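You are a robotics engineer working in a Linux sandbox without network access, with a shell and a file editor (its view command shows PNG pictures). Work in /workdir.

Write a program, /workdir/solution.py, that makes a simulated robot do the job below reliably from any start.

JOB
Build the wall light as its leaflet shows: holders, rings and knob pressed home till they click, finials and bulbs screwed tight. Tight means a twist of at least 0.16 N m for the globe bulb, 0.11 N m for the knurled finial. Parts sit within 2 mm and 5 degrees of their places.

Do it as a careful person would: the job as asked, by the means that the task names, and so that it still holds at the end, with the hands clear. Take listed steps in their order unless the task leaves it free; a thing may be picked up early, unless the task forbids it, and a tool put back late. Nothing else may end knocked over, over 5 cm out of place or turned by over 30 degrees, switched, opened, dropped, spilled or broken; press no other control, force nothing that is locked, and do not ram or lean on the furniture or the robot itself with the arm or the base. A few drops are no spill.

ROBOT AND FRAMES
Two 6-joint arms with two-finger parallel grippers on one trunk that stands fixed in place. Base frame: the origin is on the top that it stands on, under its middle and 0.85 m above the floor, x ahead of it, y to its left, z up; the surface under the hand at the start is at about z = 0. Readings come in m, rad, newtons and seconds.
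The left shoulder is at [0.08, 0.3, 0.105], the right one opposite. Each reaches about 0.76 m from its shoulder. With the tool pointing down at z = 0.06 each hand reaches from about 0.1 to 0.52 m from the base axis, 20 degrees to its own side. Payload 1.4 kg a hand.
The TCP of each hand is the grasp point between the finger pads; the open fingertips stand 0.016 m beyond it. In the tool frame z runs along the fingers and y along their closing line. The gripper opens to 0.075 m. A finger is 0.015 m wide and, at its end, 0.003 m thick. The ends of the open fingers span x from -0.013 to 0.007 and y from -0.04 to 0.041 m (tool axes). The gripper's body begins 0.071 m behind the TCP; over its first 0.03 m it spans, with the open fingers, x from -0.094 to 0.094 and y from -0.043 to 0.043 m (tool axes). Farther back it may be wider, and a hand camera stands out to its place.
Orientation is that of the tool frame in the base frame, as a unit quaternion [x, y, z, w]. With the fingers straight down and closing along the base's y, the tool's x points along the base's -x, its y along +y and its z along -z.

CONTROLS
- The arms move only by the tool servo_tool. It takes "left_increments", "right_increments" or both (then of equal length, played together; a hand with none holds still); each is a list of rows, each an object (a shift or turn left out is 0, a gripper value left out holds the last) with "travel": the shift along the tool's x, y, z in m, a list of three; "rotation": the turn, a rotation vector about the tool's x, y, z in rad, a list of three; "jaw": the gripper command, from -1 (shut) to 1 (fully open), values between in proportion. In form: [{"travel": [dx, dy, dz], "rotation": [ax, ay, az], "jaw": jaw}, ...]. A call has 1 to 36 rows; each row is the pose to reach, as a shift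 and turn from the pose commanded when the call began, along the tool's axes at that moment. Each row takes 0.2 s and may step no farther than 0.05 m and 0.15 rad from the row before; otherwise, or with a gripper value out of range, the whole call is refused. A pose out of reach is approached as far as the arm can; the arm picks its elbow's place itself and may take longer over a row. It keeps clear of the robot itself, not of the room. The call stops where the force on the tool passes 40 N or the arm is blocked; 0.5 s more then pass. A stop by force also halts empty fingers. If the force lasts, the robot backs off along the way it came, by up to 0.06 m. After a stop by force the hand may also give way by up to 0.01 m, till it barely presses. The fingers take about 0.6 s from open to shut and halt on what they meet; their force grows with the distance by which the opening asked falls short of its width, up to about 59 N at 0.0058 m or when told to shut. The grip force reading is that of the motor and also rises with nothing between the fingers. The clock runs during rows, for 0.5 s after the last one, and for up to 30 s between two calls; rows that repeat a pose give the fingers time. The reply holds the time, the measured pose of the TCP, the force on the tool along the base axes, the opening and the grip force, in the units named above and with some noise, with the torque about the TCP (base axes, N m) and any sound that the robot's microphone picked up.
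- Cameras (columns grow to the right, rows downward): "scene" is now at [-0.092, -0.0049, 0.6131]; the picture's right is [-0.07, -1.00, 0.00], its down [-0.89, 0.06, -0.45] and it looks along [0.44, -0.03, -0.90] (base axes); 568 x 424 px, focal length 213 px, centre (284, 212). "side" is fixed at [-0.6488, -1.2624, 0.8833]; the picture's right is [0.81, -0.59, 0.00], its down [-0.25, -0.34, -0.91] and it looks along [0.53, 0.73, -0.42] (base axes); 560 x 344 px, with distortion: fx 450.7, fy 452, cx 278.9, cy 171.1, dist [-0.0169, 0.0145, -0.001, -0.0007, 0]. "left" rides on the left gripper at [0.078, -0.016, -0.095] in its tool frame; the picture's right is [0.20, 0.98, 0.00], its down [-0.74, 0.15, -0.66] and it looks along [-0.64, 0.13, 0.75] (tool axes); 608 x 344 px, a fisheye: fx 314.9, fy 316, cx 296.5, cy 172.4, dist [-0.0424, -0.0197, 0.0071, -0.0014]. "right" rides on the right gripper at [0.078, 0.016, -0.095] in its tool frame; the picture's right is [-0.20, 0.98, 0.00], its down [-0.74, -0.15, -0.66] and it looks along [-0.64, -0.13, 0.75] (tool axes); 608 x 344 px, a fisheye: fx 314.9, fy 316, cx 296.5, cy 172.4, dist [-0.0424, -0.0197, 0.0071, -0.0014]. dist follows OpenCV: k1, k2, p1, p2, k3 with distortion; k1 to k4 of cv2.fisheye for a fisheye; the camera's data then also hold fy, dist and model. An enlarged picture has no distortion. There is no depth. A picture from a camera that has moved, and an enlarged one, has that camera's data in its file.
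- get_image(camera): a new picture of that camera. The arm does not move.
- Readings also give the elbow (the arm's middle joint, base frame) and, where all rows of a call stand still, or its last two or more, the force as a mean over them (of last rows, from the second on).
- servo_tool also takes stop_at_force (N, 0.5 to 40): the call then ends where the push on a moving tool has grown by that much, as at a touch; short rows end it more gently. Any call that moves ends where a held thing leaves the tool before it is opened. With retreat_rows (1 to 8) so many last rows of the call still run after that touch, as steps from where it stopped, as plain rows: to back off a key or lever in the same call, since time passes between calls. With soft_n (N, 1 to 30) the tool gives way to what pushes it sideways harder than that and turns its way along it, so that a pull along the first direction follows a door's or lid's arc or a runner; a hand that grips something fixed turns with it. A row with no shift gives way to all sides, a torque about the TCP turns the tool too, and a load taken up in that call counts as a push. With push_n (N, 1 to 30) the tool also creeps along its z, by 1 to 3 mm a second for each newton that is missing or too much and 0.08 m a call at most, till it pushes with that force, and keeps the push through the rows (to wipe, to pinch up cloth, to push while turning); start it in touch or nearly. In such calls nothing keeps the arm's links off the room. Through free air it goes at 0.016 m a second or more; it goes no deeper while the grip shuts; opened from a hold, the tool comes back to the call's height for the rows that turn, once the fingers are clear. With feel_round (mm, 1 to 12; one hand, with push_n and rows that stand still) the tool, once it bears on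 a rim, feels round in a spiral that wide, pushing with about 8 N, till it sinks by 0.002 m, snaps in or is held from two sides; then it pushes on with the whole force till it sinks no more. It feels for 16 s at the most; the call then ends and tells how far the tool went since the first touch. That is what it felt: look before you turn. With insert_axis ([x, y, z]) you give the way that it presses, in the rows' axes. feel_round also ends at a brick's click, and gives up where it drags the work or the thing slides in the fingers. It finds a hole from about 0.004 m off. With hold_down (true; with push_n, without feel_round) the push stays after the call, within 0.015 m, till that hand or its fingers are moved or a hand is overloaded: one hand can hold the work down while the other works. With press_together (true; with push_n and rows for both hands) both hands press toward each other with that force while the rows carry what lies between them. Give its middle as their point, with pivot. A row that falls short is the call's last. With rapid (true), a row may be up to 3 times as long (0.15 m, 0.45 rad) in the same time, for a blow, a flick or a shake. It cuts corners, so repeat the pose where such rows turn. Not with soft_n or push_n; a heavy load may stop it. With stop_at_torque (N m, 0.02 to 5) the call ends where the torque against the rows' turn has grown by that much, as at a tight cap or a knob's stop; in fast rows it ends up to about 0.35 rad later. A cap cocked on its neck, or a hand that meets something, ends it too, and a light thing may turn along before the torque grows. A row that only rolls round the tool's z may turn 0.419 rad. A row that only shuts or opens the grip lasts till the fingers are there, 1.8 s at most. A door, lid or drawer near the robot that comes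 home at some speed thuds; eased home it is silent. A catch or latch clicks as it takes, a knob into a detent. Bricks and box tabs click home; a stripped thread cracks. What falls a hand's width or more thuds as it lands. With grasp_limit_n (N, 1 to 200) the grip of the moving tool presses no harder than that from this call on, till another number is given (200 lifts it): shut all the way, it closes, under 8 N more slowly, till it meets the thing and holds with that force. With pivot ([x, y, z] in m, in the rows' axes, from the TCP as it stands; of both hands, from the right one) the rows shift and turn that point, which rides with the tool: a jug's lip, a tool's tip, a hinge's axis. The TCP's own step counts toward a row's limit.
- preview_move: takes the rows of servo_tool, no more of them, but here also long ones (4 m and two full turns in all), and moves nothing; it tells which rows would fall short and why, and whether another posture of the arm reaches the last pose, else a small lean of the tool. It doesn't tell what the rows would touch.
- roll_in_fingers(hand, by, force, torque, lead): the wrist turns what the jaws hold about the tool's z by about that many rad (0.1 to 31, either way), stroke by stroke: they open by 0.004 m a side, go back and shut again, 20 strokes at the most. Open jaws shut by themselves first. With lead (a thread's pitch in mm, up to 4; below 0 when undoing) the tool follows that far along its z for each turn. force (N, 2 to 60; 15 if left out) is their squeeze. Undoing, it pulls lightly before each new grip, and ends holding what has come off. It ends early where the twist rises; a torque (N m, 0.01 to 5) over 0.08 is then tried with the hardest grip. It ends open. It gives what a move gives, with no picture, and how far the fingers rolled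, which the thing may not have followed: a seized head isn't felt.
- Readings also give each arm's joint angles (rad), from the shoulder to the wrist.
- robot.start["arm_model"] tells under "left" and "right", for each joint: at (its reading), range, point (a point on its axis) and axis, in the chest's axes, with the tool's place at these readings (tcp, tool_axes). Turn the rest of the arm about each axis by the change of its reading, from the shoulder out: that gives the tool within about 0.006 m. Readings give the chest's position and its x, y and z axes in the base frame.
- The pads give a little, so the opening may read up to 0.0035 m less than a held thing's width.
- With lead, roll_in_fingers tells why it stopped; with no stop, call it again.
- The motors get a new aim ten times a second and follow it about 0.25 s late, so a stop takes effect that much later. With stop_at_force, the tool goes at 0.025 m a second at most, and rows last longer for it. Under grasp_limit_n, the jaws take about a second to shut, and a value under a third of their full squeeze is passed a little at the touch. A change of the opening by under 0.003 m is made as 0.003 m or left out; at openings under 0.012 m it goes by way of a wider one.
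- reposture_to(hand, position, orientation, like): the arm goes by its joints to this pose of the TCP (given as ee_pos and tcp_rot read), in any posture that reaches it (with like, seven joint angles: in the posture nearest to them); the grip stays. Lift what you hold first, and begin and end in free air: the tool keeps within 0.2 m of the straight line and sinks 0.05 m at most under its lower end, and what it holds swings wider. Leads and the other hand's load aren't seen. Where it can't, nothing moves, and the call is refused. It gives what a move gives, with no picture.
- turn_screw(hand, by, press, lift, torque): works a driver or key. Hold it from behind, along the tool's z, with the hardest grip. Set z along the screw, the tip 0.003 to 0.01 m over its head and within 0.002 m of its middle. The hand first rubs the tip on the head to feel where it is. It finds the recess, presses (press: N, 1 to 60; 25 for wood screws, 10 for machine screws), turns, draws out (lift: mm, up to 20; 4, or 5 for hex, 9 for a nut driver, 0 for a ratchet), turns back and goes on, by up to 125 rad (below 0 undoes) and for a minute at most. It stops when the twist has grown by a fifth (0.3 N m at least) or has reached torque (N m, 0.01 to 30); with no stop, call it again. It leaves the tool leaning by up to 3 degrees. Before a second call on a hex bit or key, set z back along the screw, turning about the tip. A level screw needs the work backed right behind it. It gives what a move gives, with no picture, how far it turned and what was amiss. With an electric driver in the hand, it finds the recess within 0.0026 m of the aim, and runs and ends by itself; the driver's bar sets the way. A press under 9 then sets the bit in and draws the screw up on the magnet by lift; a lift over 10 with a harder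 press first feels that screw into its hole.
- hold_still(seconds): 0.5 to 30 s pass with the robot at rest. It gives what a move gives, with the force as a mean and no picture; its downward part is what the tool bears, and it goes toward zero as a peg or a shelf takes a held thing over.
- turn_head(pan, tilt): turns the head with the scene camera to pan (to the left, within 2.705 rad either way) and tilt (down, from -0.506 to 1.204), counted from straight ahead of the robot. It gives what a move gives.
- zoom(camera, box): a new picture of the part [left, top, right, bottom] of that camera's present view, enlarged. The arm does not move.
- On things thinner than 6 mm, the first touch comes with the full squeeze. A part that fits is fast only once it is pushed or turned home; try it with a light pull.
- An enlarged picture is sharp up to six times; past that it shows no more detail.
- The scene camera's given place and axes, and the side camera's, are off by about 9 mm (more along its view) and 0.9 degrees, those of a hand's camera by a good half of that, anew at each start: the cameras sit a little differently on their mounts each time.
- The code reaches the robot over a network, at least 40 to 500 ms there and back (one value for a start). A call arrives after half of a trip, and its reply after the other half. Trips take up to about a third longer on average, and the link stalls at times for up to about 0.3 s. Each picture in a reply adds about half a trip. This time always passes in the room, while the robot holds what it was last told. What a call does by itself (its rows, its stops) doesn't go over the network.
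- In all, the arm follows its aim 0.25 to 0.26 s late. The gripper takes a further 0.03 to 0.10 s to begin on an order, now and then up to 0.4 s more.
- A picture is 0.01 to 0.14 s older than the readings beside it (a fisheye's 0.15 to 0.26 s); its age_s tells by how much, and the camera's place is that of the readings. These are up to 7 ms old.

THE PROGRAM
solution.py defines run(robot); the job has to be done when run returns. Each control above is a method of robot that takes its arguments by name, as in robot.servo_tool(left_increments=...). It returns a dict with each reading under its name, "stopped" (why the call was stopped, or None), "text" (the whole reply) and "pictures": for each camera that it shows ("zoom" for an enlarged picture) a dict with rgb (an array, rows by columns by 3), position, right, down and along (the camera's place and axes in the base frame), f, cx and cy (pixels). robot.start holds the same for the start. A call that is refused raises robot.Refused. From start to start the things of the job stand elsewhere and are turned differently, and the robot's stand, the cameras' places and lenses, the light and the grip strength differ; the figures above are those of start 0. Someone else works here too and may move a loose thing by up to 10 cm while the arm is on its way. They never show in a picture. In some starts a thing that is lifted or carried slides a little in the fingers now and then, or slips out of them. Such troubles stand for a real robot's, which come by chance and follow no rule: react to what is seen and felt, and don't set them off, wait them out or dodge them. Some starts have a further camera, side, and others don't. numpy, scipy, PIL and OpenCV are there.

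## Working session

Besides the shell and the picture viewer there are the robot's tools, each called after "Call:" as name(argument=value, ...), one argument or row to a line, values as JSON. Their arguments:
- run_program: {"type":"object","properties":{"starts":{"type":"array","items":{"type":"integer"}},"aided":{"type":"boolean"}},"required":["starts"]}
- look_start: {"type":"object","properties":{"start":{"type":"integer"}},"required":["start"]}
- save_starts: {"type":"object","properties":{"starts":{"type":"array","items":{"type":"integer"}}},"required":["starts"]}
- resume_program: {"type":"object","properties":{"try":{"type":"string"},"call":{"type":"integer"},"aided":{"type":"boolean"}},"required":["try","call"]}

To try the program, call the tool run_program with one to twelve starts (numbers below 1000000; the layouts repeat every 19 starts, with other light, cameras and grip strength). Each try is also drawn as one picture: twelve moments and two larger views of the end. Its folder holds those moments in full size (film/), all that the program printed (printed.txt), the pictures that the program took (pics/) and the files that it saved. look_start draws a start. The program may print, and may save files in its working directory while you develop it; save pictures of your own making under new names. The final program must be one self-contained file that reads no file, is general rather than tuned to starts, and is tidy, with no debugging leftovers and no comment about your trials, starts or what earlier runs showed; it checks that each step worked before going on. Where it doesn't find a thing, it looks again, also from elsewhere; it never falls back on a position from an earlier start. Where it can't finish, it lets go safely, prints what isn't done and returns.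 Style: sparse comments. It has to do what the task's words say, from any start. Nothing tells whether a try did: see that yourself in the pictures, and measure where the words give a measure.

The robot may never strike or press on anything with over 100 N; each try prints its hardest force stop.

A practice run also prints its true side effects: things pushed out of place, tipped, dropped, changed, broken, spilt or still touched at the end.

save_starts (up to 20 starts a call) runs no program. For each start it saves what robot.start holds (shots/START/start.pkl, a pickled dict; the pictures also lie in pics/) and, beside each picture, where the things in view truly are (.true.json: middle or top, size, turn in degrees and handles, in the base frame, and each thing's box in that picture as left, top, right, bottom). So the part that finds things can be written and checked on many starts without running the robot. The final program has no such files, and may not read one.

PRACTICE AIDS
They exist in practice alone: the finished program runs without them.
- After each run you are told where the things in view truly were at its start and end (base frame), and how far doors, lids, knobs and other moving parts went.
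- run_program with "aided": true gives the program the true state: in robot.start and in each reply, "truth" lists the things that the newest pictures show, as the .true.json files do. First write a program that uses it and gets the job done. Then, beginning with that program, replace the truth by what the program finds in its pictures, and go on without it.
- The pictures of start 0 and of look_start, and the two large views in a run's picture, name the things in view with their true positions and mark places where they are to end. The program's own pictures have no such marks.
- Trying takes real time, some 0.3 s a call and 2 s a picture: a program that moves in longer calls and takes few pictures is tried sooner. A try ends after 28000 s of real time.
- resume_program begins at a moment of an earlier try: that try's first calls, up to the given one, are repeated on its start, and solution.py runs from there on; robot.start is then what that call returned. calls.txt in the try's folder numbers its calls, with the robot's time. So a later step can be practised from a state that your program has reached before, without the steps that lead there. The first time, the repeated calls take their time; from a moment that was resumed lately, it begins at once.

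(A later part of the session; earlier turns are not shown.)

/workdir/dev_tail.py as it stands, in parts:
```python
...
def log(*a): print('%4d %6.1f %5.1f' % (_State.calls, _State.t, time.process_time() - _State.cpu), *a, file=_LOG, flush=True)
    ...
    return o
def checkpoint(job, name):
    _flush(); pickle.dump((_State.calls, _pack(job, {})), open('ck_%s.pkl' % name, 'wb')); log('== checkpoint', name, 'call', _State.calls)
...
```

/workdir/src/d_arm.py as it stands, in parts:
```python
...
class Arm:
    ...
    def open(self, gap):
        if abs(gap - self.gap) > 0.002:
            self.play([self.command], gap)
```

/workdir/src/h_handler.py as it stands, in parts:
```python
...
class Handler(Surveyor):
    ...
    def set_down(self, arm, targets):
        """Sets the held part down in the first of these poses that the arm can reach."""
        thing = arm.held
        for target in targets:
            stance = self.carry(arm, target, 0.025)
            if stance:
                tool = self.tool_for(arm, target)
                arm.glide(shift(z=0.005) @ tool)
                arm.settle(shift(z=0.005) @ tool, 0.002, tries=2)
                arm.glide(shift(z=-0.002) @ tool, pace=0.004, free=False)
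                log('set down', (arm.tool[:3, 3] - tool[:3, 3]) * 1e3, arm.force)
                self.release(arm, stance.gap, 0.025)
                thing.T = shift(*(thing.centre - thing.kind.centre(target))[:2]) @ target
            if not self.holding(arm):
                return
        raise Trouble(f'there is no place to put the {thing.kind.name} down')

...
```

```bash
cd /workdir
cat > lg.py <<'EOF'
# python3 lg.py run:start [from_call [to_call]] [-a] : condensed log
import sys,glob,re
a=[x for x in sys.argv[1:] if x[0]!='-']; r,s=a[0].split(':')
d=sorted(glob.glob(f'/workdir/runs/{int(r):03d}_start{s}'))[0]
lo=int(a[1]) if len(a)>1 else 0; hi=int(a[2]) if len(a)>2 else 10**9
skip=() if '-a' in sys.argv else ('sight ','fingers','model ','stroke','at part None','gripped','checkpoint','press ','lower ','heard: snap','board 0','board [','place 0','probe','torque grew','set down','held ')
if '-b' in sys.argv: skip+=('refind','sweep','score')
for l in open(d+'/log.txt'):
    m=re.match(r'\s*(\d+)\s+([\d.]+)\s+([\d.]+) (.*)',l)
    if not m:
        if 'Error' in l or 'File' in l: print(l[:150].rstrip())
        continue
    if lo<=int(m[1])<=hi and not any(k in m[4] for k in skip):
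        t=re.sub(r'np.float64\(([^)]*)\)',r'\1',m[4]); t=re.sub(r'(\d+\.\d{3})\d+',r'\1',t); t=re.sub(r' +',' ',t).replace('[ ','[').replace(' ]',']')
        print(m[1],t[:150])
EOF
python3 lg.py 31:19 | awk '!/score/ || /holder/'; echo; python3 lg.py 31:20 | awk '!/score/ || /holder/'
```

```text
77  holder [240.4 319.3 27.9] axis [-0. 0. 1.] score 1.00 sharp 1671 
77  holder [94.2 152.7 12.] axis [0.41 0.91 -0.05] score 1.00 sharp 1725 
77  holder [162.4 360. 13.] axis [-0.59 0.81 0.01] score 1.00 sharp 1493 
77  holder [89.8 -426. 12.2] axis [0.35 -0.94 -0.] score 0.69 sharp 1430 
77 plan holder left direct cost 0.03 [240.38 319.3 27.94] lean 0 0.03 0.041 0.00 0.041 [351.8 80.54 22.2]
79 refind holder [0.93] [-0.87 -0.94 4.32] [-0. -0. 1.] True
101 DONE holder (-0.08, 0.013) 0.002
101 plan holder right cost 2.32 [94.19 152.71 12.05] lean 90 1.86 0.031 0.00 0.041 [116.34 -35.13 12.5]
105 refind holder [0.91, 0.91] [-0.13 0.88 1.91] [-0.39 -0.92 -0.03] True
105 plan holder left cost 1.68 [162.42 359.98 12.95] lean -90 1.19 0.031 0.03 0.041 [116.58 -15.17 12.5]
109 refind holder [0.92, 0.93] [-1.19 1.71 3.11] [0.57 -0.82 -0.] False
109 plan holder left cost 1.24 [161.22 361.68 16.07] lean 72 0.82 0.031 0.10 0.041 [123.42 34.97 12.5]
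111 refind holder [0.9, 0.95] [-0.2 -0.79 0.48] [-0.57 0.82 -0.06] False
111 plan holder left cost 1.44 [161.02 360.89 16.55] lean 90 0.91 0.035 0.03 0.041 [123.42 34.97 12.5]
113 refind holder [0.95, 0.95] [0.15 -0. 0.16] [-0.57 0.82 -0.05] False
115 refind holder [0.93] [2.2 0.55 -0.14] [0.56 -0.83 -0.04] True
115 plan holder left cost 1.17 [163.37 361.44 16.57] lean 78 0.78 0.031 0.06 0.041 [123.42 34.97 12.5]
117 refind holder [0.95] [-2.37 0.32 -0.25] [0.58 -0.82 -0.] False
130 plan holder right cost 1.04 [119.98 7.98 12.5] lean -42 0.50 0.041 0.47 0.041 [120. -10.1 0.]
134 refind holder [0.47] [3.04 1.19 0.23] [-0.13 -0.99 0.] True
134 plan holder right cost 0.58 [94.06 153.59 13.96] lean -84 0.38 0.041 0.01 0.041 [123.66 14.94 12.5]
136 refind holder [0.89] [1.72 0.35 -0.5] [-0.41 -0.91 -0.02] True
143  * servo_tool None ["right hand out of reach, approached as far as the arm can: row 1 (row 1: the arm would meet the robot's body; short by 0.006 m an
144 at part out of reach [-0.25 -1.97 3.45] [-0.5 -2.7 -0.8]
145 plan holder right cost 1.04 [95.78 153.94 13.46] lean -78 0.52 0.035 0.03 0.041 [123.66 14.94 12.5]
147 refind holder [0.92, 0.92] [-2.14 -0.26 0.53] [-0.39 -0.92 -0.04] True
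149 refind holder [0.9] [-1.43 1.25 -0.64] [-0.4 -0.92 -0.01] True
152  * servo_tool None ["right hand out of reach, approached as far as the arm can: row 1 (row 1: the arm would meet the robot's body; short by 0.005 m an
153 at part out of reach [-0.52 1.23 3.12] [-0.3 -6.3 -2.8]
154 plan holder right cost 1.79 [92.21 154.93 13.34] lean -90 0.83 0.035 0.00 0.041 [123.66 14.94 12.5]
155  * servo_tool None ['right hand out of reach, approached as far as the arm can: row 5 (row 5: the arm would meet the other arm; short by 0.004 m and 0
158 refind holder [0.88, 0.88] [0.59 0.84 0.39] [-0.41 -0.91 -0.02] True
160 refind holder [0.9] [-0.16 -0.65 -0.3] [-0.41 -0.91 -0.03] True
176  * servo_tool None ["right hand out of reach, approached as far as the arm can: row 1 (row 1: the arm can't take that pose from this posture; short by
178 plan holder right cost 1.93 [116.54 -15.5 12.5] lean -48 0.65 0.041 0.60 0.041 [120. -10.1 0.]
180 refind holder [0.49] [11.15 5.32 0.63] [-0.25 -0.97 0.] True
182 plan holder right cost 4.37 [86.51 9.22 15.06] lean -54 1.72 0.031 2.15 0.031 [220. 9.9 0.]
184 refind holder [0.91, 0.91] [0.86 0.58 -0.83] [-0.2 -0.98 -0.05] False
185  * servo_tool None ["right hand out of reach, approached as far as the arm can: row 23 (row 23: the arm would meet the robot's body; short by 0.008 m 
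186 plan holder left cost 1.62 [124.48 -12.4 13.84] lean -48 0.81 0.035 0.58 0.041 [160. 9.9 0.]
190 refind holder [1.0, 1.0] [1.33 -0.02 -0.66] [-0.25 -0.97 0.] True
190 plan holder right cost 1.32 [125.81 -12.41 13.18] lean -48 0.63 0.035 0.61 0.041 [180. -30.1 0.]
194 refind holder [0.73] [1.33 2.27 -0.33] [-0.25 -0.97 0.] True
208 plan holder left direct cost 0.10 [179.77 -29.44 25.3] lean 0 0.01 0.041 0.09 0.041 [367.97 1.67 22.2]
212 refind holder [0.94] [-1.7 -2.33 0.21] [0. 0. 1.] True
238 DONE holder (0.0, 0.013) 0.000
238 plan holder right cost 3.75 [87.37 9.8 14.22] lean -54 1.72 0.031 1.43 0.041 [160. 29.9 0.]
242 refind holder [0.91, 0.91] [-0.35 0.27 0.19] [-0.19 -0.98 -0.05] False
243  * servo_tool None ["right hand out of reach, approached as far as the arm can: row 22 (row 22: the arm would meet the robot's body; short by 0.012 m 
244 plan holder right cost 3.23 [87.02 10.06 14.42] lean -48 2.25 0.031 0.59 0.041 [120. -10.1 0.]
246 refind holder [0.91, 0.92] [-0.28 0.28 -0.09] [-0.2 -0.98 -0.05] False
248 refind holder [0.8] [1.99 0.78 -1.74] [-0.2 -0.98 0.01] True
252  * servo_tool None ["right hand out of reach, approached as far as the arm can: row 3 (row 3: the arm would meet the robot's body; short by 0.004 m an
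253 at part out of reach [0.23 1.11 19.22] [-0.5 0.6 -0.6]
254 plan holder right cost 1.35 [88.73 11.13 12.58] lean -90 0.84 0.031 0.00 0.041 [123.66 14.94 12.5]
256 refind holder [0.9, 0.91] [-1.65 -1.33 1.87] [-0.2 -0.98 -0.05] False
257  * servo_tool None ["right hand out of reach, approached as far as the arm can: row 8 (row 8: the arm would meet the robot's body; short by 0.004 m an
258 plan holder right cost 1.70 [87.08 9.8 14.45] lean -84 1.04 0.031 0.01 0.041 [123.66 14.94 12.5]
260 refind holder [0.88] [-1.27 1.04 -1.28] [-0.21 -0.98 -0.01] True
261  * servo_tool None ["right hand out of reach, approached as far as the arm can: row 2 (row 2: the arm would meet the robot's body; short by 0.003 m an
263  * servo_tool None ["right hand out of reach, approached as far as the arm can: row 1 (row 1: the arm would meet the robot's body; short by 0.005 m an
265  * servo_tool None ["right hand out of reach, approached as far as the arm can: row 1 (row 1: the arm would meet the robot's body; short by 0.006 m an
267  * servo_tool None ["right hand out of reach, approached as far as the arm can: row 1 (row 1: the arm would meet the robot's body; short by 0.006 m an
269  * servo_tool None ["right hand out of reach, approached as far as the arm can: row 1 (row 1: the arm would meet the robot's body; short by 0.006 m an
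270 at part out of reach [1.78 -0.63 27.63] [-0.4 -0.4 0.9]
271 plan holder right cost 2.43 [85.81 10.84 13.17] lean -90 1.32 0.031 0.00 0.041 [123.66 14.94 12.5]
273 refind holder [0.89, 0.9] [1.53 -1.18 1.17] [-0.2 -0.98 -0.05] False
275 refind holder [0.92] [-0.7 1.1 -1.03] [-0.22 -0.98 -0.02] True
277  * servo_tool None ["right hand out of reach, approached as far as the arm can: row 1 (row 1: the arm would meet the robot's body; short by 0.003 m an
278 at part out of reach [1.18 0.28 24.58] [0.9 0.3 1.5]
279 plan holder right cost 2.75 [86.64 10.76 13.32] lean -78 1.33 0.031 0.03 0.041 [123.66 14.94 12.5]
281 refind holder [0.91, 0.91] [0.44 -0.67 0.96] [-0.2 -0.98 -0.05] False
283 refind holder [0.93] [1.33 1.04 -1.29] [-0.22 -0.98 -0.01] True
285  * servo_tool None ["right hand out of reach, approached as far as the arm can: row 2 (row 2: the arm would meet the robot's body; short by 0.006 m an
286 at part out of reach [0.54 1.9 23.77] [0.6 0.2 0.]
287 no plan holder [array([89.78, -426.05, 12.17])]
289 refind holder [0.01] [-0.97 -1.13 -0.01] [0.35 -0.94 -0.01] True
298 plan holder right cost 1.69 [87.19 10.32 12.73] lean -72 1.29 0.031 0.07 0.041 [123.66 14.94 12.5]
300 refind holder [0.91, 0.93] [0.45 -0.39 1.57] [-0.21 -0.98 -0.05] False
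301  * servo_tool None ["right hand out of reach, approached as far as the arm can: row 9 (row 9: the arm would meet the robot's body; short by 0.005 m an
302 plan holder right cost 1.80 [87.64 9.93 14.3] lean -72 1.25 0.031 0.07 0.041 [123.66 14.94 12.5]
304 refind holder [0.93, 0.93] [0.39 0.22 -0.04] [-0.21 -0.98 -0.05] False
306 refind holder [0.88] [0.54 1.26 -1.6] [-0.22 -0.98 -0.01] True
311  * servo_tool None ["right hand out of reach, approached as far as the arm can: row 3 (row 3: the arm would meet the robot's body; short by 0.008 m an
312 at part out of reach [0.7 1.21 24.27] [1. 1.8 0.2]
313 plan holder right cost 2.29 [88.57 11.41 12.65] lean -60 1.34 0.031 0.20 0.041 [123.66 14.94 12.5]
315 refind holder [0.89, 0.9] [-1.38 -1.48 1.76] [-0.21 -0.98 -0.05] False
316  * servo_tool None ["right hand out of reach, approached as far as the arm can: row 9 (row 9: the arm would meet the robot's body; short by 0.01 m and
317 plan holder right cost 2.57 [87.19 9.93 14.41] lean -60 1.61 0.031 0.20 0.041 [123.66 14.94 12.5]
319 refind holder [0.97] [0.02 1.58 -1.5] [-0.21 -0.98 0.] True
323  * servo_tool None ["right hand out of reach, approached as far as the arm can: row 2 (row 2: the arm would meet the robot's body; short by 0.005 m an
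324 at part out of reach [-0.01 0.93 23.6] [0.7 1.5 0.6]
325 plan holder left cost 2.01 [87.21 11.51 12.91] lean 90 1.02 0.031 0.03 0.041 [123.42 34.97 12.5]
329 refind holder [0.2] [1.71 -3.13 0.64] [-0.23 -0.97 -0.01] False
339 plan holder left cost 1.43 [87.29 10.61 12.48] lean 90 1.05 0.031 0.03 0.041 [123.42 34.97 12.5]
343 refind holder [0.19] [1.47 -2.47 0.72] [-0.23 -0.97 -0.02] False
353 plan holder left cost 1.46 [86.89 10.14 15.08] lean 90 1.07 0.031 0.03 0.041 [123.42 34.97 12.5]
357 refind holder [0.2] [2.9 -0.84 -0.48] [-0.23 -0.97 -0.01] False
367 plan holder left cost 1.42 [87.2 9.08 14.14] lean 90 1.03 0.031 0.03 0.041 [123.42 34.97 12.5]
369 refind holder [0.92, 0.93] [-0.51 -0.55 -0.33] [-0.21 -0.98 -0.] False
371 refind holder [1.0] [0.28 0.63 -0.2] [-0.21 -0.98 -0.01] True
372  * servo_tool None ["left hand out of reach, approached as far as the arm can: row 1 (row 1: the arm would meet the robot's body; short by 0.004 m and
374  * servo_tool None ["left hand out of reach, approached as far as the arm can: row 2 (row 2: the arm would meet the robot's body; short by 0.004 m and
377 at part out of reach [0.14 0.6 25.39] [-1.5 1.3 0.5]
378 plan holder left cost 1.90 [86.97 9.16 13.61] lean 78 1.05 0.031 0.06 0.041 [123.42 34.97 12.5]
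380 refind holder [1.0, 1.0] [2.47 0.07 -0.1] [-0.21 -0.98 -0.] False
382 refind holder [0.96] [-2.37 0.03 0.68] [-0.21 -0.98 0.] False
383  * servo_tool None ["left hand out of reach, approached as far as the arm can: row 2 (row 2: the arm would meet the robot's body; short by 0.011 m and
387 at part out of reach [-0.76 -0.32 24.61] [0.6 -4.5 1.]
388 TROUBLE the holder will not come to hand
388  holder [351.3 79.7 47.5] axis [0. 0. 1.] score 0.93 sharp 5727 fitted
388  holder [368.1 1.5 47.5] axis [0. 0. 1.] score 0.94 sharp 5596 fitted
388  holder [87.1 9.3 14.2] axis [-0.21 -0.98 0.] score 0.96 sharp 1 
389 left: ['1 x holder', '1 x plate', '2 x finial', '3 x rosette', '3 x shade', '3 x ring', '3 x bulb', '1 x knob']
390 end

81  holder [68.7 605.1 15.4] axis [0.96 0.27 -0.03] score 0.99 sharp 2114 
81  holder [184.5 675.6 13.4] axis [0.1 -1. -0.02] score 0.98 sharp 1274 
81  holder [142.1 457.7 15.5] axis [-0.78 0.63 -0.02] score 1.00 sharp 2120 
81 plan holder left cost 1.12 [142.1 457.71 15.51] lean 54 0.37 0.041 0.66 0.041 [160. 556.11 0.]
83 refind holder [0.99, 0.99] [0.33 0.53 -1.27] [-0.79 0.62 -0.02] True
85 refind holder [0.95] [-1.11 0.27 0.61] [-0.79 0.61 -0.02] False
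97 plan holder left direct cost 0.01 [162.07 558.53 25.3] lean 0 0.01 0.041 0.00 0.041 [213.92 271.99 22.2]
99 refind holder [0.94] [-1.24 -0.05 0.14] [0. -0. 1.] True
107 LOST holder 0.0 [241.77 448.16 102.38]
109 plan holder left direct cost 0.18 [222.55 498.34 31.35] lean 0 0.01 0.041 0.00 0.041 [213.92 271.99 22.2]
111 refind holder [0.48, 0.48] [-0.61 0.37 -0.93] [-0. -0.01 1.] True
124 plan holder left direct cost 0.02 [222.03 499.88 32.07] lean 0 0.01 0.041 0.00 0.041 [213.92 271.99 22.2]
126 refind holder [0.63] [0.14 -1.17 -1.5] [-0. -0.01 1.] True
148 DONE holder (-0.08, 0.013) 0.000
148 plan holder left cost 0.37 [68.7 605.09 15.43] lean 90 0.11 0.041 0.00 0.041 [96.59 591.04 12.5]
150 refind holder [1.0, 1.0] [-1.06 0.73 -1.26] [0.97 0.25 -0.02] True
152 refind holder [1.0] [-0.18 0.35 -0.74] [0.97 0.26 -0.02] True
165 plan holder left cost 0.26 [99.4 616.97 12.5] lean 90 0.00 0.041 0.00 0.041 [96.59 591.04 12.5]
167 refind holder [1.0] [1.97 -1.1 0.29] [0.13 0.99 -0.01] True
180 plan holder left cost 0.26 [99.8 618.03 12.5] lean 90 0.00 0.041 0.00 0.041 [96.59 591.04 12.5]
182 refind holder [1.0] [-0.15 -0.5 0.51] [0.13 0.99 -0.01] True
197 plan holder left cost 0.26 [99.81 616.82 12.5] lean 90 0.00 0.041 0.00 0.041 [96.59 591.04 12.5]
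199 refind holder [1.0] [-0.27 -0.48 0.38] [0.13 0.99 -0.01] True
213 plan holder left cost 0.26 [100.18 616.42 12.5] lean 90 0.00 0.041 0.00 0.041 [96.59 591.04 12.5]
215 refind holder [1.0] [-0.59 -0.53 0.4] [0.12 0.99 -0.01] True
229 plan holder left cost 0.26 [99.51 618.23 12.5] lean 90 0.00 0.041 0.00 0.041 [96.59 591.04 12.5]
231 refind holder [1.0] [-0.25 -0.28 -0.02] [0.13 0.99 -0.01] True
245 plan holder left cost 0.26 [99.61 616.43 12.5] lean 90 0.00 0.041 0.00 0.041 [96.59 591.04 12.5]
247 refind holder [1.0] [-0.36 -0.43 0.65] [0.13 0.99 -0.01] True
262 plan holder left cost 0.26 [99.92 618.04 12.5] lean 90 0.00 0.041 0.00 0.041 [96.59 591.04 12.5]
264 refind holder [1.0] [-0.57 -0.04 0.59] [0.12 0.99 -0.01] True
280 plan holder left cost 0.26 [100.44 617.92 12.5] lean 90 0.00 0.041 0.00 0.041 [96.59 591.04 12.5]
282 refind holder [1.0] [-0.44 -0.36 0.34] [0.13 0.99 -0.01] True
296 plan holder left cost 0.26 [100.43 617.53 12.5] lean 90 0.00 0.041 0.00 0.041 [96.59 591.04 12.5]
298 refind holder [1.0] [-0.41 -0.5 0.38] [0.13 0.99 -0.01] True
313 plan holder left cost 0.26 [100.2 616.41 12.5] lean 90 0.00 0.041 0.00 0.041 [96.59 591.04 12.5]
315 refind holder [1.0] [-0.45 -0.15 0.44] [0.13 0.99 -0.01] True
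328 plan holder left cost 0.26 [100.15 616.35 12.5] lean 90 0.00 0.041 0.00 0.041 [96.59 591.04 12.5]
330 refind holder [1.0] [-0.6 0.06 0.42] [0.13 0.99 -0.01] True
343 plan holder left cost 0.26 [99.78 616.58 12.5] lean 90 0.00 0.041 0.00 0.041 [96.59 591.04 12.5]
345 refind holder [1.0] [0.06 -0.86 0.5] [0.14 0.99 -0.01] True
359 plan holder left cost 0.26 [100.4 618.18 12.5] lean 90 0.00 0.041 0.00 0.041 [96.59 591.04 12.5]
361 refind holder [1.0] [-0.37 -0.2 0.39] [0.13 0.99 -0.01] True
373 plan holder left cost 0.26 [100. 616.44 12.5] lean 90 0.00 0.041 0.00 0.041 [96.59 591.04 12.5]
375 refind holder [1.0] [-0.59 -0.34 0.46] [0.13 0.99 -0.01] True
389 plan holder left cost 0.26 [99.88 617.57 12.5] lean 90 0.00 0.041 0.00 0.041 [96.59 591.04 12.5]
391 refind holder [1.0] [-0.34 -0.28 0.18] [0.13 0.99 -0.01] True
404 TROUBLE the holder will not come to hand
404  holder [100.2 618. 12.5] axis [0.13 0.99 0.] score 1.00 sharp 6586 
404  holder [184.5 675.6 13.4] axis [0.1 -1. -0.02] score 0.98 sharp 1274 
404  holder [214. 271.9 47.5] axis [0. 0. 1.] score 0.63 sharp 5496 fitted
405 left: ['2 x holder', '1 x plate', '2 x finial', '3 x rosette', '3 x shade', '3 x ring', '3 x bulb', '1 x knob']
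406 end
```

```bash
cd /workdir && for s in 19 22 24 28; do stat -c '%y %n' runs/031_start$s/view000.pkl runs/031_start$s/log.txt runs/031_start$s/film.png | cut -c12-19,36-; tail -1 runs/031_start$s/log.txt; done; for s in 21 22; do echo "== $s"; python3 lg.py 31:$s | awk '!/score/ || /holder/' | cut -c1-125 | head -48; done
```

```text
21:51:18 runs/031_start19/view000.pkl
22:08:18 runs/031_start19/log.txt
00:00:00 runs/031_start19/film.png
 390  823.7 180.2 end
21:51:44 runs/031_start22/view000.pkl
22:01:38 runs/031_start22/log.txt
00:00:00 runs/031_start22/film.png
 232  403.2  61.1 end
21:51:19 runs/031_start24/view000.pkl
23:19:11 runs/031_start24/log.txt
00:00:00 runs/031_start24/film.png
1280 2973.1 268.4 end
21:51:43 runs/031_start28/view000.pkl
22:38:04 runs/031_start28/log.txt
00:00:00 runs/031_start28/film.png
 849 1646.7 165.3 end
== 21
80  holder [128.8 409.3 14.9] axis [0.63 0.78 -0.] score 1.00 sharp 2167 
80  holder [222.4 424.4 20.1] axis [0.98 0.19 -0.01] score 1.00 sharp 1830 
80  holder [138.8 511.6 14.9] axis [0.58 0.81 0.01] score 1.00 sharp 1894 
80 plan holder left cost 2.27 [128.78 409.34 14.91] lean 60 1.13 0.041 0.84 0.041 [160. 41.89 0.]
82 refind holder [0.98, 0.98] [-1.02 -0.53 -1.] [0.63 0.77 -0.] True
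84 refind holder [0.94] [-1.52 -1.94 1.72] [0.63 0.78 -0.02] False
97 plan holder left direct cost 0.01 [161.42 37.08 25.3] lean 0 0.01 0.041 0.00 0.041 [229.14 181.19 22.2]
99 refind holder [0.58, 0.58] [1.27 1.15 1.07] [0. 0. 1.] True
120 DONE holder (-0.08, 0.013) 0.001
120 plan holder left cost 0.19 [222.42 424.37 20.12] lean 90 0.03 0.041 0.00 0.041 [295.79 229.25 12.5]
122 refind holder [1.0, 1.0] [-0.24 -0.26 -1.1] [0.98 0.19 -0.02] True
124 refind holder [1.0] [-0.59 -0.22 -0.72] [0.98 0.19 -0.01] True
138 plan holder left cost 0.16 [320.84 221.65 12.5] lean 90 0.00 0.041 0.00 0.041 [295.79 229.25 12.5]
140 refind holder [1.0] [0.04 2.28 0.11] [0.96 -0.29 -0.02] True
152 plan holder left cost 0.16 [320.91 221.94 12.5] lean 90 0.00 0.041 0.00 0.041 [295.79 229.25 12.5]
154 refind holder [1.0] [-0.91 0.34 -0.02] [0.96 -0.28 -0.01] True
169 plan holder left cost 0.16 [320.67 221.78 12.5] lean 90 0.00 0.041 0.00 0.041 [295.79 229.25 12.5]
171 refind holder [1.0] [-0.7 0.44 0.05] [0.96 -0.28 -0.02] True
185 plan holder left cost 0.16 [321.8 220.82 12.5] lean 90 0.00 0.041 0.00 0.041 [295.79 229.25 12.5]
187 refind holder [1.0] [-0.62 0.64 0.06] [0.96 -0.29 -0.01] True
200 plan holder left cost 0.16 [321.14 221.22 12.5] lean 90 0.00 0.041 0.00 0.041 [295.79 229.25 12.5]
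202 refind holder [0.96] [-0.31 0.11 0.11] [0.96 -0.28 -0.02] True
216 plan holder left cost 0.17 [138.78 511.62 14.91] lean 90 0.01 0.041 0.00 0.041 [149.64 64.98 12.5]
218 refind holder [0.75, 1.0] [-2. 0.03 -0.5] [0.58 0.81 -0.01] True
220 refind holder [1.0] [-0.42 -0.62 -0.54] [0.58 0.81 -0.01] True
231 plan holder right direct cost 3.14 [160.65 41.02 12.5] lean -48 0.47 0.041 1.53 0.031 [280.32 118.76 22.2]
235 refind holder [None] None None None
239 plan holder left direct cost 2.50 [95.44 66.69 15.54] lean -42 0.98 0.041 0.49 0.041 [280.32 118.76 22.2]
241 refind holder [0.76, 0.76] [1.1 -1.56 -0.21] [-0.89 0.45 -0.02] True
241 plan holder left direct cost 2.70 [96.53 65.14 15.33] lean -54 0.74 0.041 0.72 0.041 [280.32 118.76 22.2]
241 plan holder left direct cost 2.78 [96.53 65.14 15.33] lean -48 1.33 0.031 0.61 0.041 [280.32 118.76 22.2]
241 plan holder left direct cost 3.51 [96.53 65.14 15.33] lean 54 1.65 0.031 0.62 0.041 [280.32 118.76 22.2]
241 plan holder left cost 0.16 [321.11 221.68 12.5] lean 90 0.00 0.041 0.00 0.041 [295.79 229.25 12.5]
243 refind holder [1.0] [-0.38 0.67 0.29] [0.96 -0.29 -0.02] True
257 plan holder left cost 0.16 [320.78 221.77 12.5] lean 90 0.00 0.041 0.00 0.041 [295.79 229.25 12.5]
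259 refind holder [1.0] [-1.23 0.59 0.07] [0.96 -0.29 -0.02] True
272 plan holder left cost 0.16 [320.79 221.43 12.5] lean 90 0.00 0.041 0.00 0.041 [295.79 229.25 12.5]
274 refind holder [0.98] [-0.93 0.16 -0.09] [0.96 -0.29 -0.02] True
288 plan holder left cost 0.16 [322. 220.77 12.5] lean 90 0.00 0.041 0.00 0.041 [295.79 229.25 12.5]
290 refind holder [0.99] [-0.47 -0.15 0.25] [0.96 -0.29 -0.01] True
304 TROUBLE the holder will not come to hand
304  holder [229.5 180.5 47.5] axis [0. 0. 1.] score 0.58 sharp 5738 fitted
304  holder [320.1 221.8 12.5] axis [0.96 -0.29 0.] score 0.99 sharp 6865 
304  holder [96.5 65.1 15.3] axis [-0.89 0.45 -0.02] score 0.76 sharp 4366 
305 left: ['2 x holder', '1 x plate', '2 x finial', '3 x rosette', '3 x shade', '3 x ring', '3 x bulb', '1 x knob']
306 end
== 22
81  holder [115.9 456.9 14.8] axis [0.25 0.97 -0.] score 0.88 sharp 2142 
81  holder [129.4 502.6 14.7] axis [-0.63 0.78 0.] score 0.94 sharp 2053 
81  holder [244.9 493. 20.1] axis [-0.75 -0.66 0.] score 1.00 sharp 1982 
81 plan holder left cost 2.04 [244.88 492.97 20.09] lean -54 1.03 0.035 0.76 0.041 [280. 511.66 5.]
83 refind holder [0.93, 0.93] [-0.31 -0.76 -1.] [-0.76 -0.65 -0.04] True
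85 refind holder [0.92] [0.83 -0.37 -0.44] [-0.75 -0.66 -0.] True
93 plan holder left cost 1.10 [129.41 502.61 14.7] lean 54 0.38 0.041 0.63 0.041 [100. 591.66 0.]
95 refind holder [0.98, 0.98] [0.25 1.21 -0.49] [-0.63 0.77 0.01] True
97 refind holder [0.97] [-0.64 0.21 0.92] [-0.63 0.77 -0.01] False
111 plan holder left direct cost 0.06 [100.21 595.77 25.3] lean 0 0.01 0.041 0.05 0.041 [209.62 285.41 22.2]
113 refind holder [0.94] [0.13 0.88 0.81] [0. -0.01 1.] True
134 DONE holder (-0.08, 0.013) 0.000
134 plan holder left cost 1.11 [115.89 456.89 14.81] lean 60 0.22 0.041 0.79 0.041 [100. 591.66 0.]
136 refind holder [0.91, 0.92] [-1. 0.04 -0.22] [-0.25 -0.97 -0.05] True
136 plan holder left cost 2.49 [245.4 491.84 18.65] lean -54 1.04 0.035 0.76 0.041 [280. 511.66 5.]
138 refind holder [0.83, 0.92] [-0.8 0.91 0.06] [-0.77 -0.64 -0.04] True
140 refind holder [0.9] [0.73 -0.39 -0.01] [-0.77 -0.64 -0.] True
155 plan holder left direct cost 0.31 [279.56 511.76 30.3] lean 0 0.00 0.041 0.01 0.041 [282.61 319.17 22.2]
157 refind holder [0.91] [-2.86 0.34 -1.25] [0.01 -0. 1.] True
179 DONE holder (0.0, 0.013) -0.000
179 no plan holder [array([114.89, 456.93, 14.59])]
181 refind holder [0.88, 0.89] [-0.2 0.24 -0.39] [-0.25 -0.97 -0.04] True
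181 no plan holder [array([114.69, 457.17, 14.2])]
183 refind holder [0.89, 0.89] [0. 0.14 0.28] [-0.25 -0.97 -0.04] True
230 TROUBLE no holder is to be found
230  holder [114.7 457.3 14.5] axis [-0.25 -0.97 -0.04] score 0.89 sharp 4433 
230  holder [210.1 285.6 47.5] axis [0. 0. 1.] score 0.94 sharp 5526 fitted
230  holder [282.9 318.9 47.5] axis [0. 0. 1.] score 0.91 sharp 5524 fitted
231 left: ['1 x holder', '1 x plate', '2 x finial', '3 x rosette', '3 x shade', '3 x ring', '3 x bulb', '1 x knob']
232 end
```

```bash
cd /workdir && for s in 23 24; do echo "== $s"; python3 lg.py 31:$s -b | cut -c1-118 | sed 's/servo_tool None ..//; s/ out of reach, approached as far as the arm can//' ; done
```

```text
== 23
81 plan holder left cost 1.32 [94.14 604.08 13.45] lean 60 0.40 0.041 0.82 0.041 [120. 587.88 0.]
96 plan holder left direct cost 0.01 [120.14 589.79 25.3] lean 0 0.01 0.041 0.01 0.041 [361.94 249.02 22.2]
120 DONE holder (-0.08, 0.013) 0.001
120 plan holder left cost 1.89 [178.65 452.76 15.75] lean 60 0.69 0.031 0.79 0.041 [120. 587.88 0.]
138 plan holder left direct cost 0.01 [119.91 588.76 25.3] lean 0 0.01 0.041 0.00 0.041 [287.33 278.72 22.2]
162 DONE holder (0.0, 0.013) -0.000
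162 plan holder left cost 1.43 [113.08 485.88 14.71] lean 60 0.53 0.035 0.79 0.041 [120. 587.88 0.]
164 plan holder left cost 1.75 [111.35 487.11 12.98] lean 60 0.55 0.041 0.79 0.041 [120. 587.88 0.]
178 plan holder left direct cost 0.06 [121.2 591.16 25.3] lean 0 0.01 0.041 0.05 0.041 [213.45 308.43 22.2]
201 DONE holder (0.08, 0.013) 0.000
201 plan plate left direct cost 0.40 [406.08 596.42 13.11] lean 0 0.17 0.072 0.23 0.066 [287.89 278.69 28.]
235 DONE plate (0.0, 0.013) 0.001
235 plan finial left cost 0.95 [243.7 527.88 14.68] lean 42 0.49 0.034 0.39 0.034 [140. 587.88 0.]
254 plan finial left direct cost 0.01 [139.77 589.23 25.] lean 0 0.00 0.034 0.01 0.034 [324.82 264.52 44.]
391 DONE finial (-0.04, 0.013) -0.000
391 plan finial left cost 1.04 [293.51 704.17 14.52] lean -42 0.51 0.034 0.46 0.034 [140. 587.88 0.]
410 plan finial left direct cost 0.03 [139.15 587.12 25.] lean 0 0.00 0.034 0.03 0.034 [249.88 294.17 44.]
541 DONE finial (0.04, 0.013) 2.641e-05
541 plan rosette left direct cost 0.01 [303.03 510.65 9.72] lean 0 0.00 0.060 0.01 0.060 [362.42 249.59 44.]
562 DONE rosette (-0.08, 0.013) 0.000
562 plan rosette left direct cost 0.01 [303.04 589. 9.17] lean 0 0.01 0.060 0.00 0.060 [287.6 278.74 44.]
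587 DONE rosette (0.0, 0.013) 0.000
587 plan rosette left direct cost 0.09 [302.94 667.22 9.23] lean 0 0.03 0.060 0.05 0.060 [213.14 309.04 44.]
612 DONE rosette (0.08, 0.013) 0.000
612 plan shade left direct cost 0.01 [238.03 -7. 11.37] lean 0 0.00 0.074 0.01 0.074 [362.46 250.94 56.]
634 DONE shade (-0.08, 0.013) -0.000
634 plan shade left direct cost 0.01 [237.5 81.31 11.55] lean 0 0.01 0.074 0.00 0.074 [286.88 278.95 56.]
655 DONE shade (0.0, 0.013) 0.000
655 plan shade left direct cost 0.09 [238.26 -95.39 11.61] lean 0 0.06 0.074 0.03 0.074 [212.91 308.92 56.]
677 DONE shade (0.08, 0.013) 0.001
677 plan ring left direct cost 0.63 [323.3 15.2 12.28] lean 0 0.12 0.050 0.21 0.050 [362.25 249.68 59.]
702 DONE ring (-0.08, 0.013) 0.000
702 plan ring left direct cost 0.82 [308.17 -87.48 14.01] lean 0 0.14 0.050 0.37 0.050 [287.25 279.68 59.]
727 DONE ring (0.0, 0.013) 0.000
727 plan ring left direct cost 1.36 [317.47 81.64 12.29] lean 6 0.35 0.050 0.60 0.050 [213.17 308.86 59.]
739 LOST ring 0.0 [208.37 306.56 113.67]
796 TROUBLE no ring is to be found
797 left: ['1 x ring', '3 x bulb', '1 x knob']
798 end
== 24
84 plan holder left cost 2.07 [88.86 524.91 13.94] lean 60 1.17 0.031 0.80 0.041 [160. 567.67 0.]
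102 plan holder left direct cost 0.01 [160.72 571.68 25.3] lean 0 0.00 0.041 0.01 0.041 [367.86 275.19 22.2]
123 DONE holder (-0.08, 0.013) 0.000
123 plan holder left cost 0.56 [129.63 389.59 14.05] lean 90 0.40 0.041 0.01 0.041 [205.54 88.43 12.5]
126  * left hand: row 11 (row 11: the arm would meet 
127 plan holder left cost 1.40 [149.38 494.47 14.15] lean 60 0.31 0.041 0.84 0.041 [160. 547.67 0.]
143 plan holder left direct cost 0.02 [161.45 551.29 25.3] lean 0 0.01 0.041 0.01 0.041 [357.34 196.36 22.2]
166 DONE holder (0.0, 0.013) 0.000
166 plan holder left cost 1.68 [128.07 388.23 14.86] lean 54 0.79 0.031 0.65 0.041 [160. 547.67 0.]
169  * left hand: row 20 (row 20: the arm would meet 
170 plan holder left cost 1.91 [128.29 388.67 14.84] lean 60 0.87 0.031 0.78 0.041 [160. 547.67 0.]
173  * left hand: row 12 (row 12: the arm would meet 
174 plan holder left cost 0.53 [127.91 388.22 14.97] lean 90 0.37 0.041 0.01 0.041 [150.42 524.25 12.5]
177  * left hand: row 13 (row 13: the arm would meet 
178 plan holder left cost 0.71 [128.23 387.96 14.93] lean 78 0.54 0.035 0.04 0.041 [150.42 524.25 12.5]
180 plan holder left cost 3.40 [127.69 388.66 15.22] lean -54 2.23 0.031 0.77 0.041 [160. 547.67 0.]
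182 plan holder left cost 0.72 [128.08 388.76 14.94] lean 78 0.40 0.041 0.04 0.041 [150.42 524.25 12.5]
185  * left hand: row 22 (row 22: the arm would meet 
186 plan holder left cost 0.73 [128.27 388.75 15.05] lean 78 0.26 0.035 0.04 0.041 [150.42 524.25 12.5]
189  * left hand: row 12 (row 12: the arm would meet 
190 plan holder left cost 2.92 [127.92 388.08 14.69] lean 60 1.73 0.031 0.79 0.041 [160. 547.67 0.]
192 plan holder left cost 3.49 [127.99 388.59 15.11] lean -54 2.32 0.031 0.77 0.041 [160. 547.67 0.]
194 plan holder left cost 1.24 [128.24 388.58 15.08] lean 90 0.77 0.041 0.01 0.041 [150.42 524.25 12.5]
199  * left hand: row 2 (row 2: the arm would meet th
201 at part out of reach [-0.24 -0.84 23.91] [0.7 2.3 -0.2]
202 plan holder left cost 3.25 [128.58 388.29 14.21] lean 60 1.76 0.031 0.79 0.041 [160. 547.67 0.]
221 plan holder left direct cost 0.32 [161.59 550.63 25.3] lean 0 0.01 0.041 0.01 0.041 [347.53 116.22 22.2]
243 DONE holder (0.08, 0.013) 0.001
243 plan plate left direct cost 0.25 [408.8 487.7 13.06] lean 0 0.12 0.072 0.13 0.072 [357.62 195.61 28.]
271 DONE plate (0.0, 0.013) 0.000
271 plan finial left direct cost 0.07 [355.03 520.03 29.27] lean 0 0.01 0.034 0.06 0.034 [363.18 235.44 44.]
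337 DONE finial (-0.04, 0.013) -0.000
337 plan finial left cost 0.18 [372.91 528.29 15.63] lean 84 0.03 0.034 0.01 0.034 [150.59 524.65 6.96]
339 plan finial left cost 0.96 [254.36 459.68 13.35] lean -36 0.53 0.034 0.37 0.034 [160. 547.67 0.]
358 plan finial left direct cost 0.10 [161.11 546.98 25.] lean 0 0.01 0.034 0.09 0.034 [352.38 156.49 44.]
423 DONE finial (0.04, 0.013) -0.000
423 plan rosette left direct cost 0.07 [306.58 403.04 10.51] lean 0 0.01 0.060 0.06 0.060 [368.22 275.17 44.]
445 DONE rosette (-0.08, 0.013) -0.000
445 plan rosette left direct cost 0.14 [274.61 573.3 10.59] lean 0 0.01 0.060 0.13 0.060 [357.73 196.05 44.]
468 DONE rosette (0.0, 0.013) 2.125e-05
468 plan rosette left direct cost 0.05 [305.79 481.26 10.69] lean 0 0.01 0.060 0.04 0.060 [348.07 116.43 44.]
490 DONE rosette (0.08, 0.013) 0.000
490 plan shade left direct cost 0.04 [238.03 -26.49 11.97] lean 0 0.00 0.074 0.04 0.074 [368.11 275.4 56.]
512 DONE shade (-0.08, 0.013) 0.000
512 plan shade left direct cost 0.29 [237.37 -114.96 12.55] lean 0 0.13 0.074 0.08 0.074 [357.83 195.63 56.]
533 DONE shade (0.0, 0.013) -0.000
533 plan shade left direct cost 0.54 [237.4 -203.74 12.05] lean 18 0.14 0.074 0.09 0.074 [347.85 116.26 56.]
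556 DONE shade (0.08, 0.013) 0.001
556 plan ring left direct cost 0.52 [317.03 -26.72 14.18] lean 0 0.05 0.050 0.32 0.050 [368. 275.46 59.]
585 DONE ring (-0.08, 0.013) 0.000
585 plan ring left direct cost 0.68 [332.05 -81.96 13.82] lean 0 0.20 0.050 0.32 0.050 [358.02 196.15 59.]
609  * heard: pop']
610 DONE ring (0.0, 0.013) None
610 plan ring left direct cost 1.17 [316.57 -187.22 13.97] lean 24 0.13 0.050 0.32 0.050 [348.16 116.21 59.]
620 plan ring left direct cost 1.49 [317.02 -185.73 9.65] lean 24 0.15 0.050 0.32 0.050 [348.16 116.21 59.]
626 plan ring left direct cost 1.20 [317.69 -187.12 14.72] lean 24 0.15 0.050 0.32 0.050 [348.16 116.21 59.]
638 plan ring left direct cost 1.67 [318.97 -186.89 10.04] lean 24 0.16 0.050 0.32 0.050 [348.16 116.21 59.]
649 plan ring left direct cost 1.20 [318.9 -191.07 13.92] lean 24 0.16 0.050 0.32 0.050 [348.16 116.21 59.]
659 plan ring left direct cost 1.87 [319.06 -189.12 9.25] lean 24 0.18 0.050 0.32 0.050 [348.16 116.21 59.]
663  * reposture_to None ['heard: thud']
665 plan ring left direct cost 1.20 [320.99 -192.04 14.36] lean 24 0.15 0.050 0.32 0.050 [348.16 116.21 59.]
669 plan ring left direct cost 1.66 [320.99 -192.04 14.36] lean -24 0.46 0.050 0.78 0.050 [348.16 116.21 59.]
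700 FAILED ring (0.08, 0.013) 0.023
700 plan ring left direct cost 0.51 [347.99 117.25 90.89] lean 6 0.02 0.050 0.24 0.050 [347.99 117.25 59.]
713 plan ring left direct cost 0.40 [105.23 673.41 8.34] lean 0 0.05 0.050 0.06 0.050 [347.99 117.25 59.]
723 plan ring left direct cost 0.80 [104.98 672.11 7.14] lean 6 0.01 0.050 0.24 0.050 [347.99 117.25 59.]
733 plan ring left direct cost 1.36 [105.59 671.25 6.92] lean 0 0.27 0.044 0.17 0.050 [347.99 117.25 59.]
735 plan ring left direct cost 1.31 [89.88 674.08 7.15] lean 12 0.04 0.050 0.32 0.050 [347.99 117.25 59.]
745 plan ring left direct cost 1.56 [87.1 672.07 6.81] lean 0 0.32 0.044 0.17 0.050 [347.99 117.25 59.]
747 plan ring left direct cost 1.77 [74.32 675.3 7.94] lean 0 0.55 0.040 0.17 0.050 [347.99 117.25 59.]
804 plan ring left direct cost 0.34 [81.83 658.91 8.05] lean 0 0.02 0.050 0.17 0.050 [347.99 117.25 59.]
833 DONE ring (0.08, 0.013) 0.001
833 plan bulb left direct cost 0.30 [395.34 -26.93 55.8] lean 12 0.04 0.064 0.04 0.064 [368.17 275.9 55.]
882 DONE bulb (-0.08, 0.013) 0.001
882 plan bulb left direct cost 0.70 [394.85 -111.11 56.15] lean 24 0.14 0.064 0.14 0.064 [358.69 196.14 55.]
934 DONE bulb (0.0, 0.013) 0.000
934 plan bulb right direct cost 0.76 [394.44 -195.24 56.4] lean 24 0.20 0.064 0.14 0.064 [347.08 116.37 55.]
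1021 DONE bulb (0.08, 0.013) 0.000
1021 plan knob left direct cost 1.89 [118.34 618.09 7.7] lean 42 0.40 0.038 0.61 0.038 [311.89 201.94 22.5]
1025 plan knob left direct cost 1.89 [102.13 612. 11.23] lean 42 0.39 0.038 0.61 0.038 [311.89 201.94 22.5]
1033 plan knob left direct cost 2.19 [101.55 613.55 10.51] lean 42 0.39 0.038 0.61 0.038 [311.89 201.94 22.5]
1041 plan knob left direct cost 2.49 [101.29 610.74 11.38] lean 42 0.40 0.038 0.61 0.038 [311.89 201.94 22.5]
1185  * left hand: row 15 (row 15: the arm would meet
1187  * left hand: row 8 (row 8: the arm would meet t
1189  * left hand: row 9 (row 9: the arm would meet t
1191  * left hand: row 9 (row 9: the arm would meet t
1196 FAILED knob (0.0, -0.033) None
1196 retake right [310.39 202.38 40.57]
1201 plan knob left cost 1.57 [385.52 356.19 16.52] lean 54 0.36 0.038 0.67 0.038 [240. -32.33 5.]
1217 no plan knob [array([392.45, -109.99, 14.86]), array([392.09, -26.11, 15.35])]
1220 no plan knob [array([392.09, -26.11, 15.35])]
1230 plan knob left cost 0.68 [425.5 354.35 16.61] lean -90 0.13 0.038 0.04 0.038 [118.16 -1.14 11.]
1254 plan knob right cost 0.45 [395.07 -193.74 14.44] lean -90 0.12 0.038 0.00 0.038 [328.08 -168.38 16.]
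1256 plan knob right cost 0.94 [396.23 -108.51 16.23] lean -90 0.58 0.038 0.00 0.038 [307.68 -147.64 16.]
1266 plan knob right cost 0.51 [388.74 -24.83 15.54] lean -90 0.24 0.038 0.00 0.038 [266.29 -85.9 16.]
1274 plan knob right direct cost 2.87 [395.85 -115.12 16.57] lean -42 0.69 0.038 0.79 0.038 [310.39 202.38 22.5]
1278 TROUBLE no knob is to be found
1279 left: ['1 x knob']
1280 end
```

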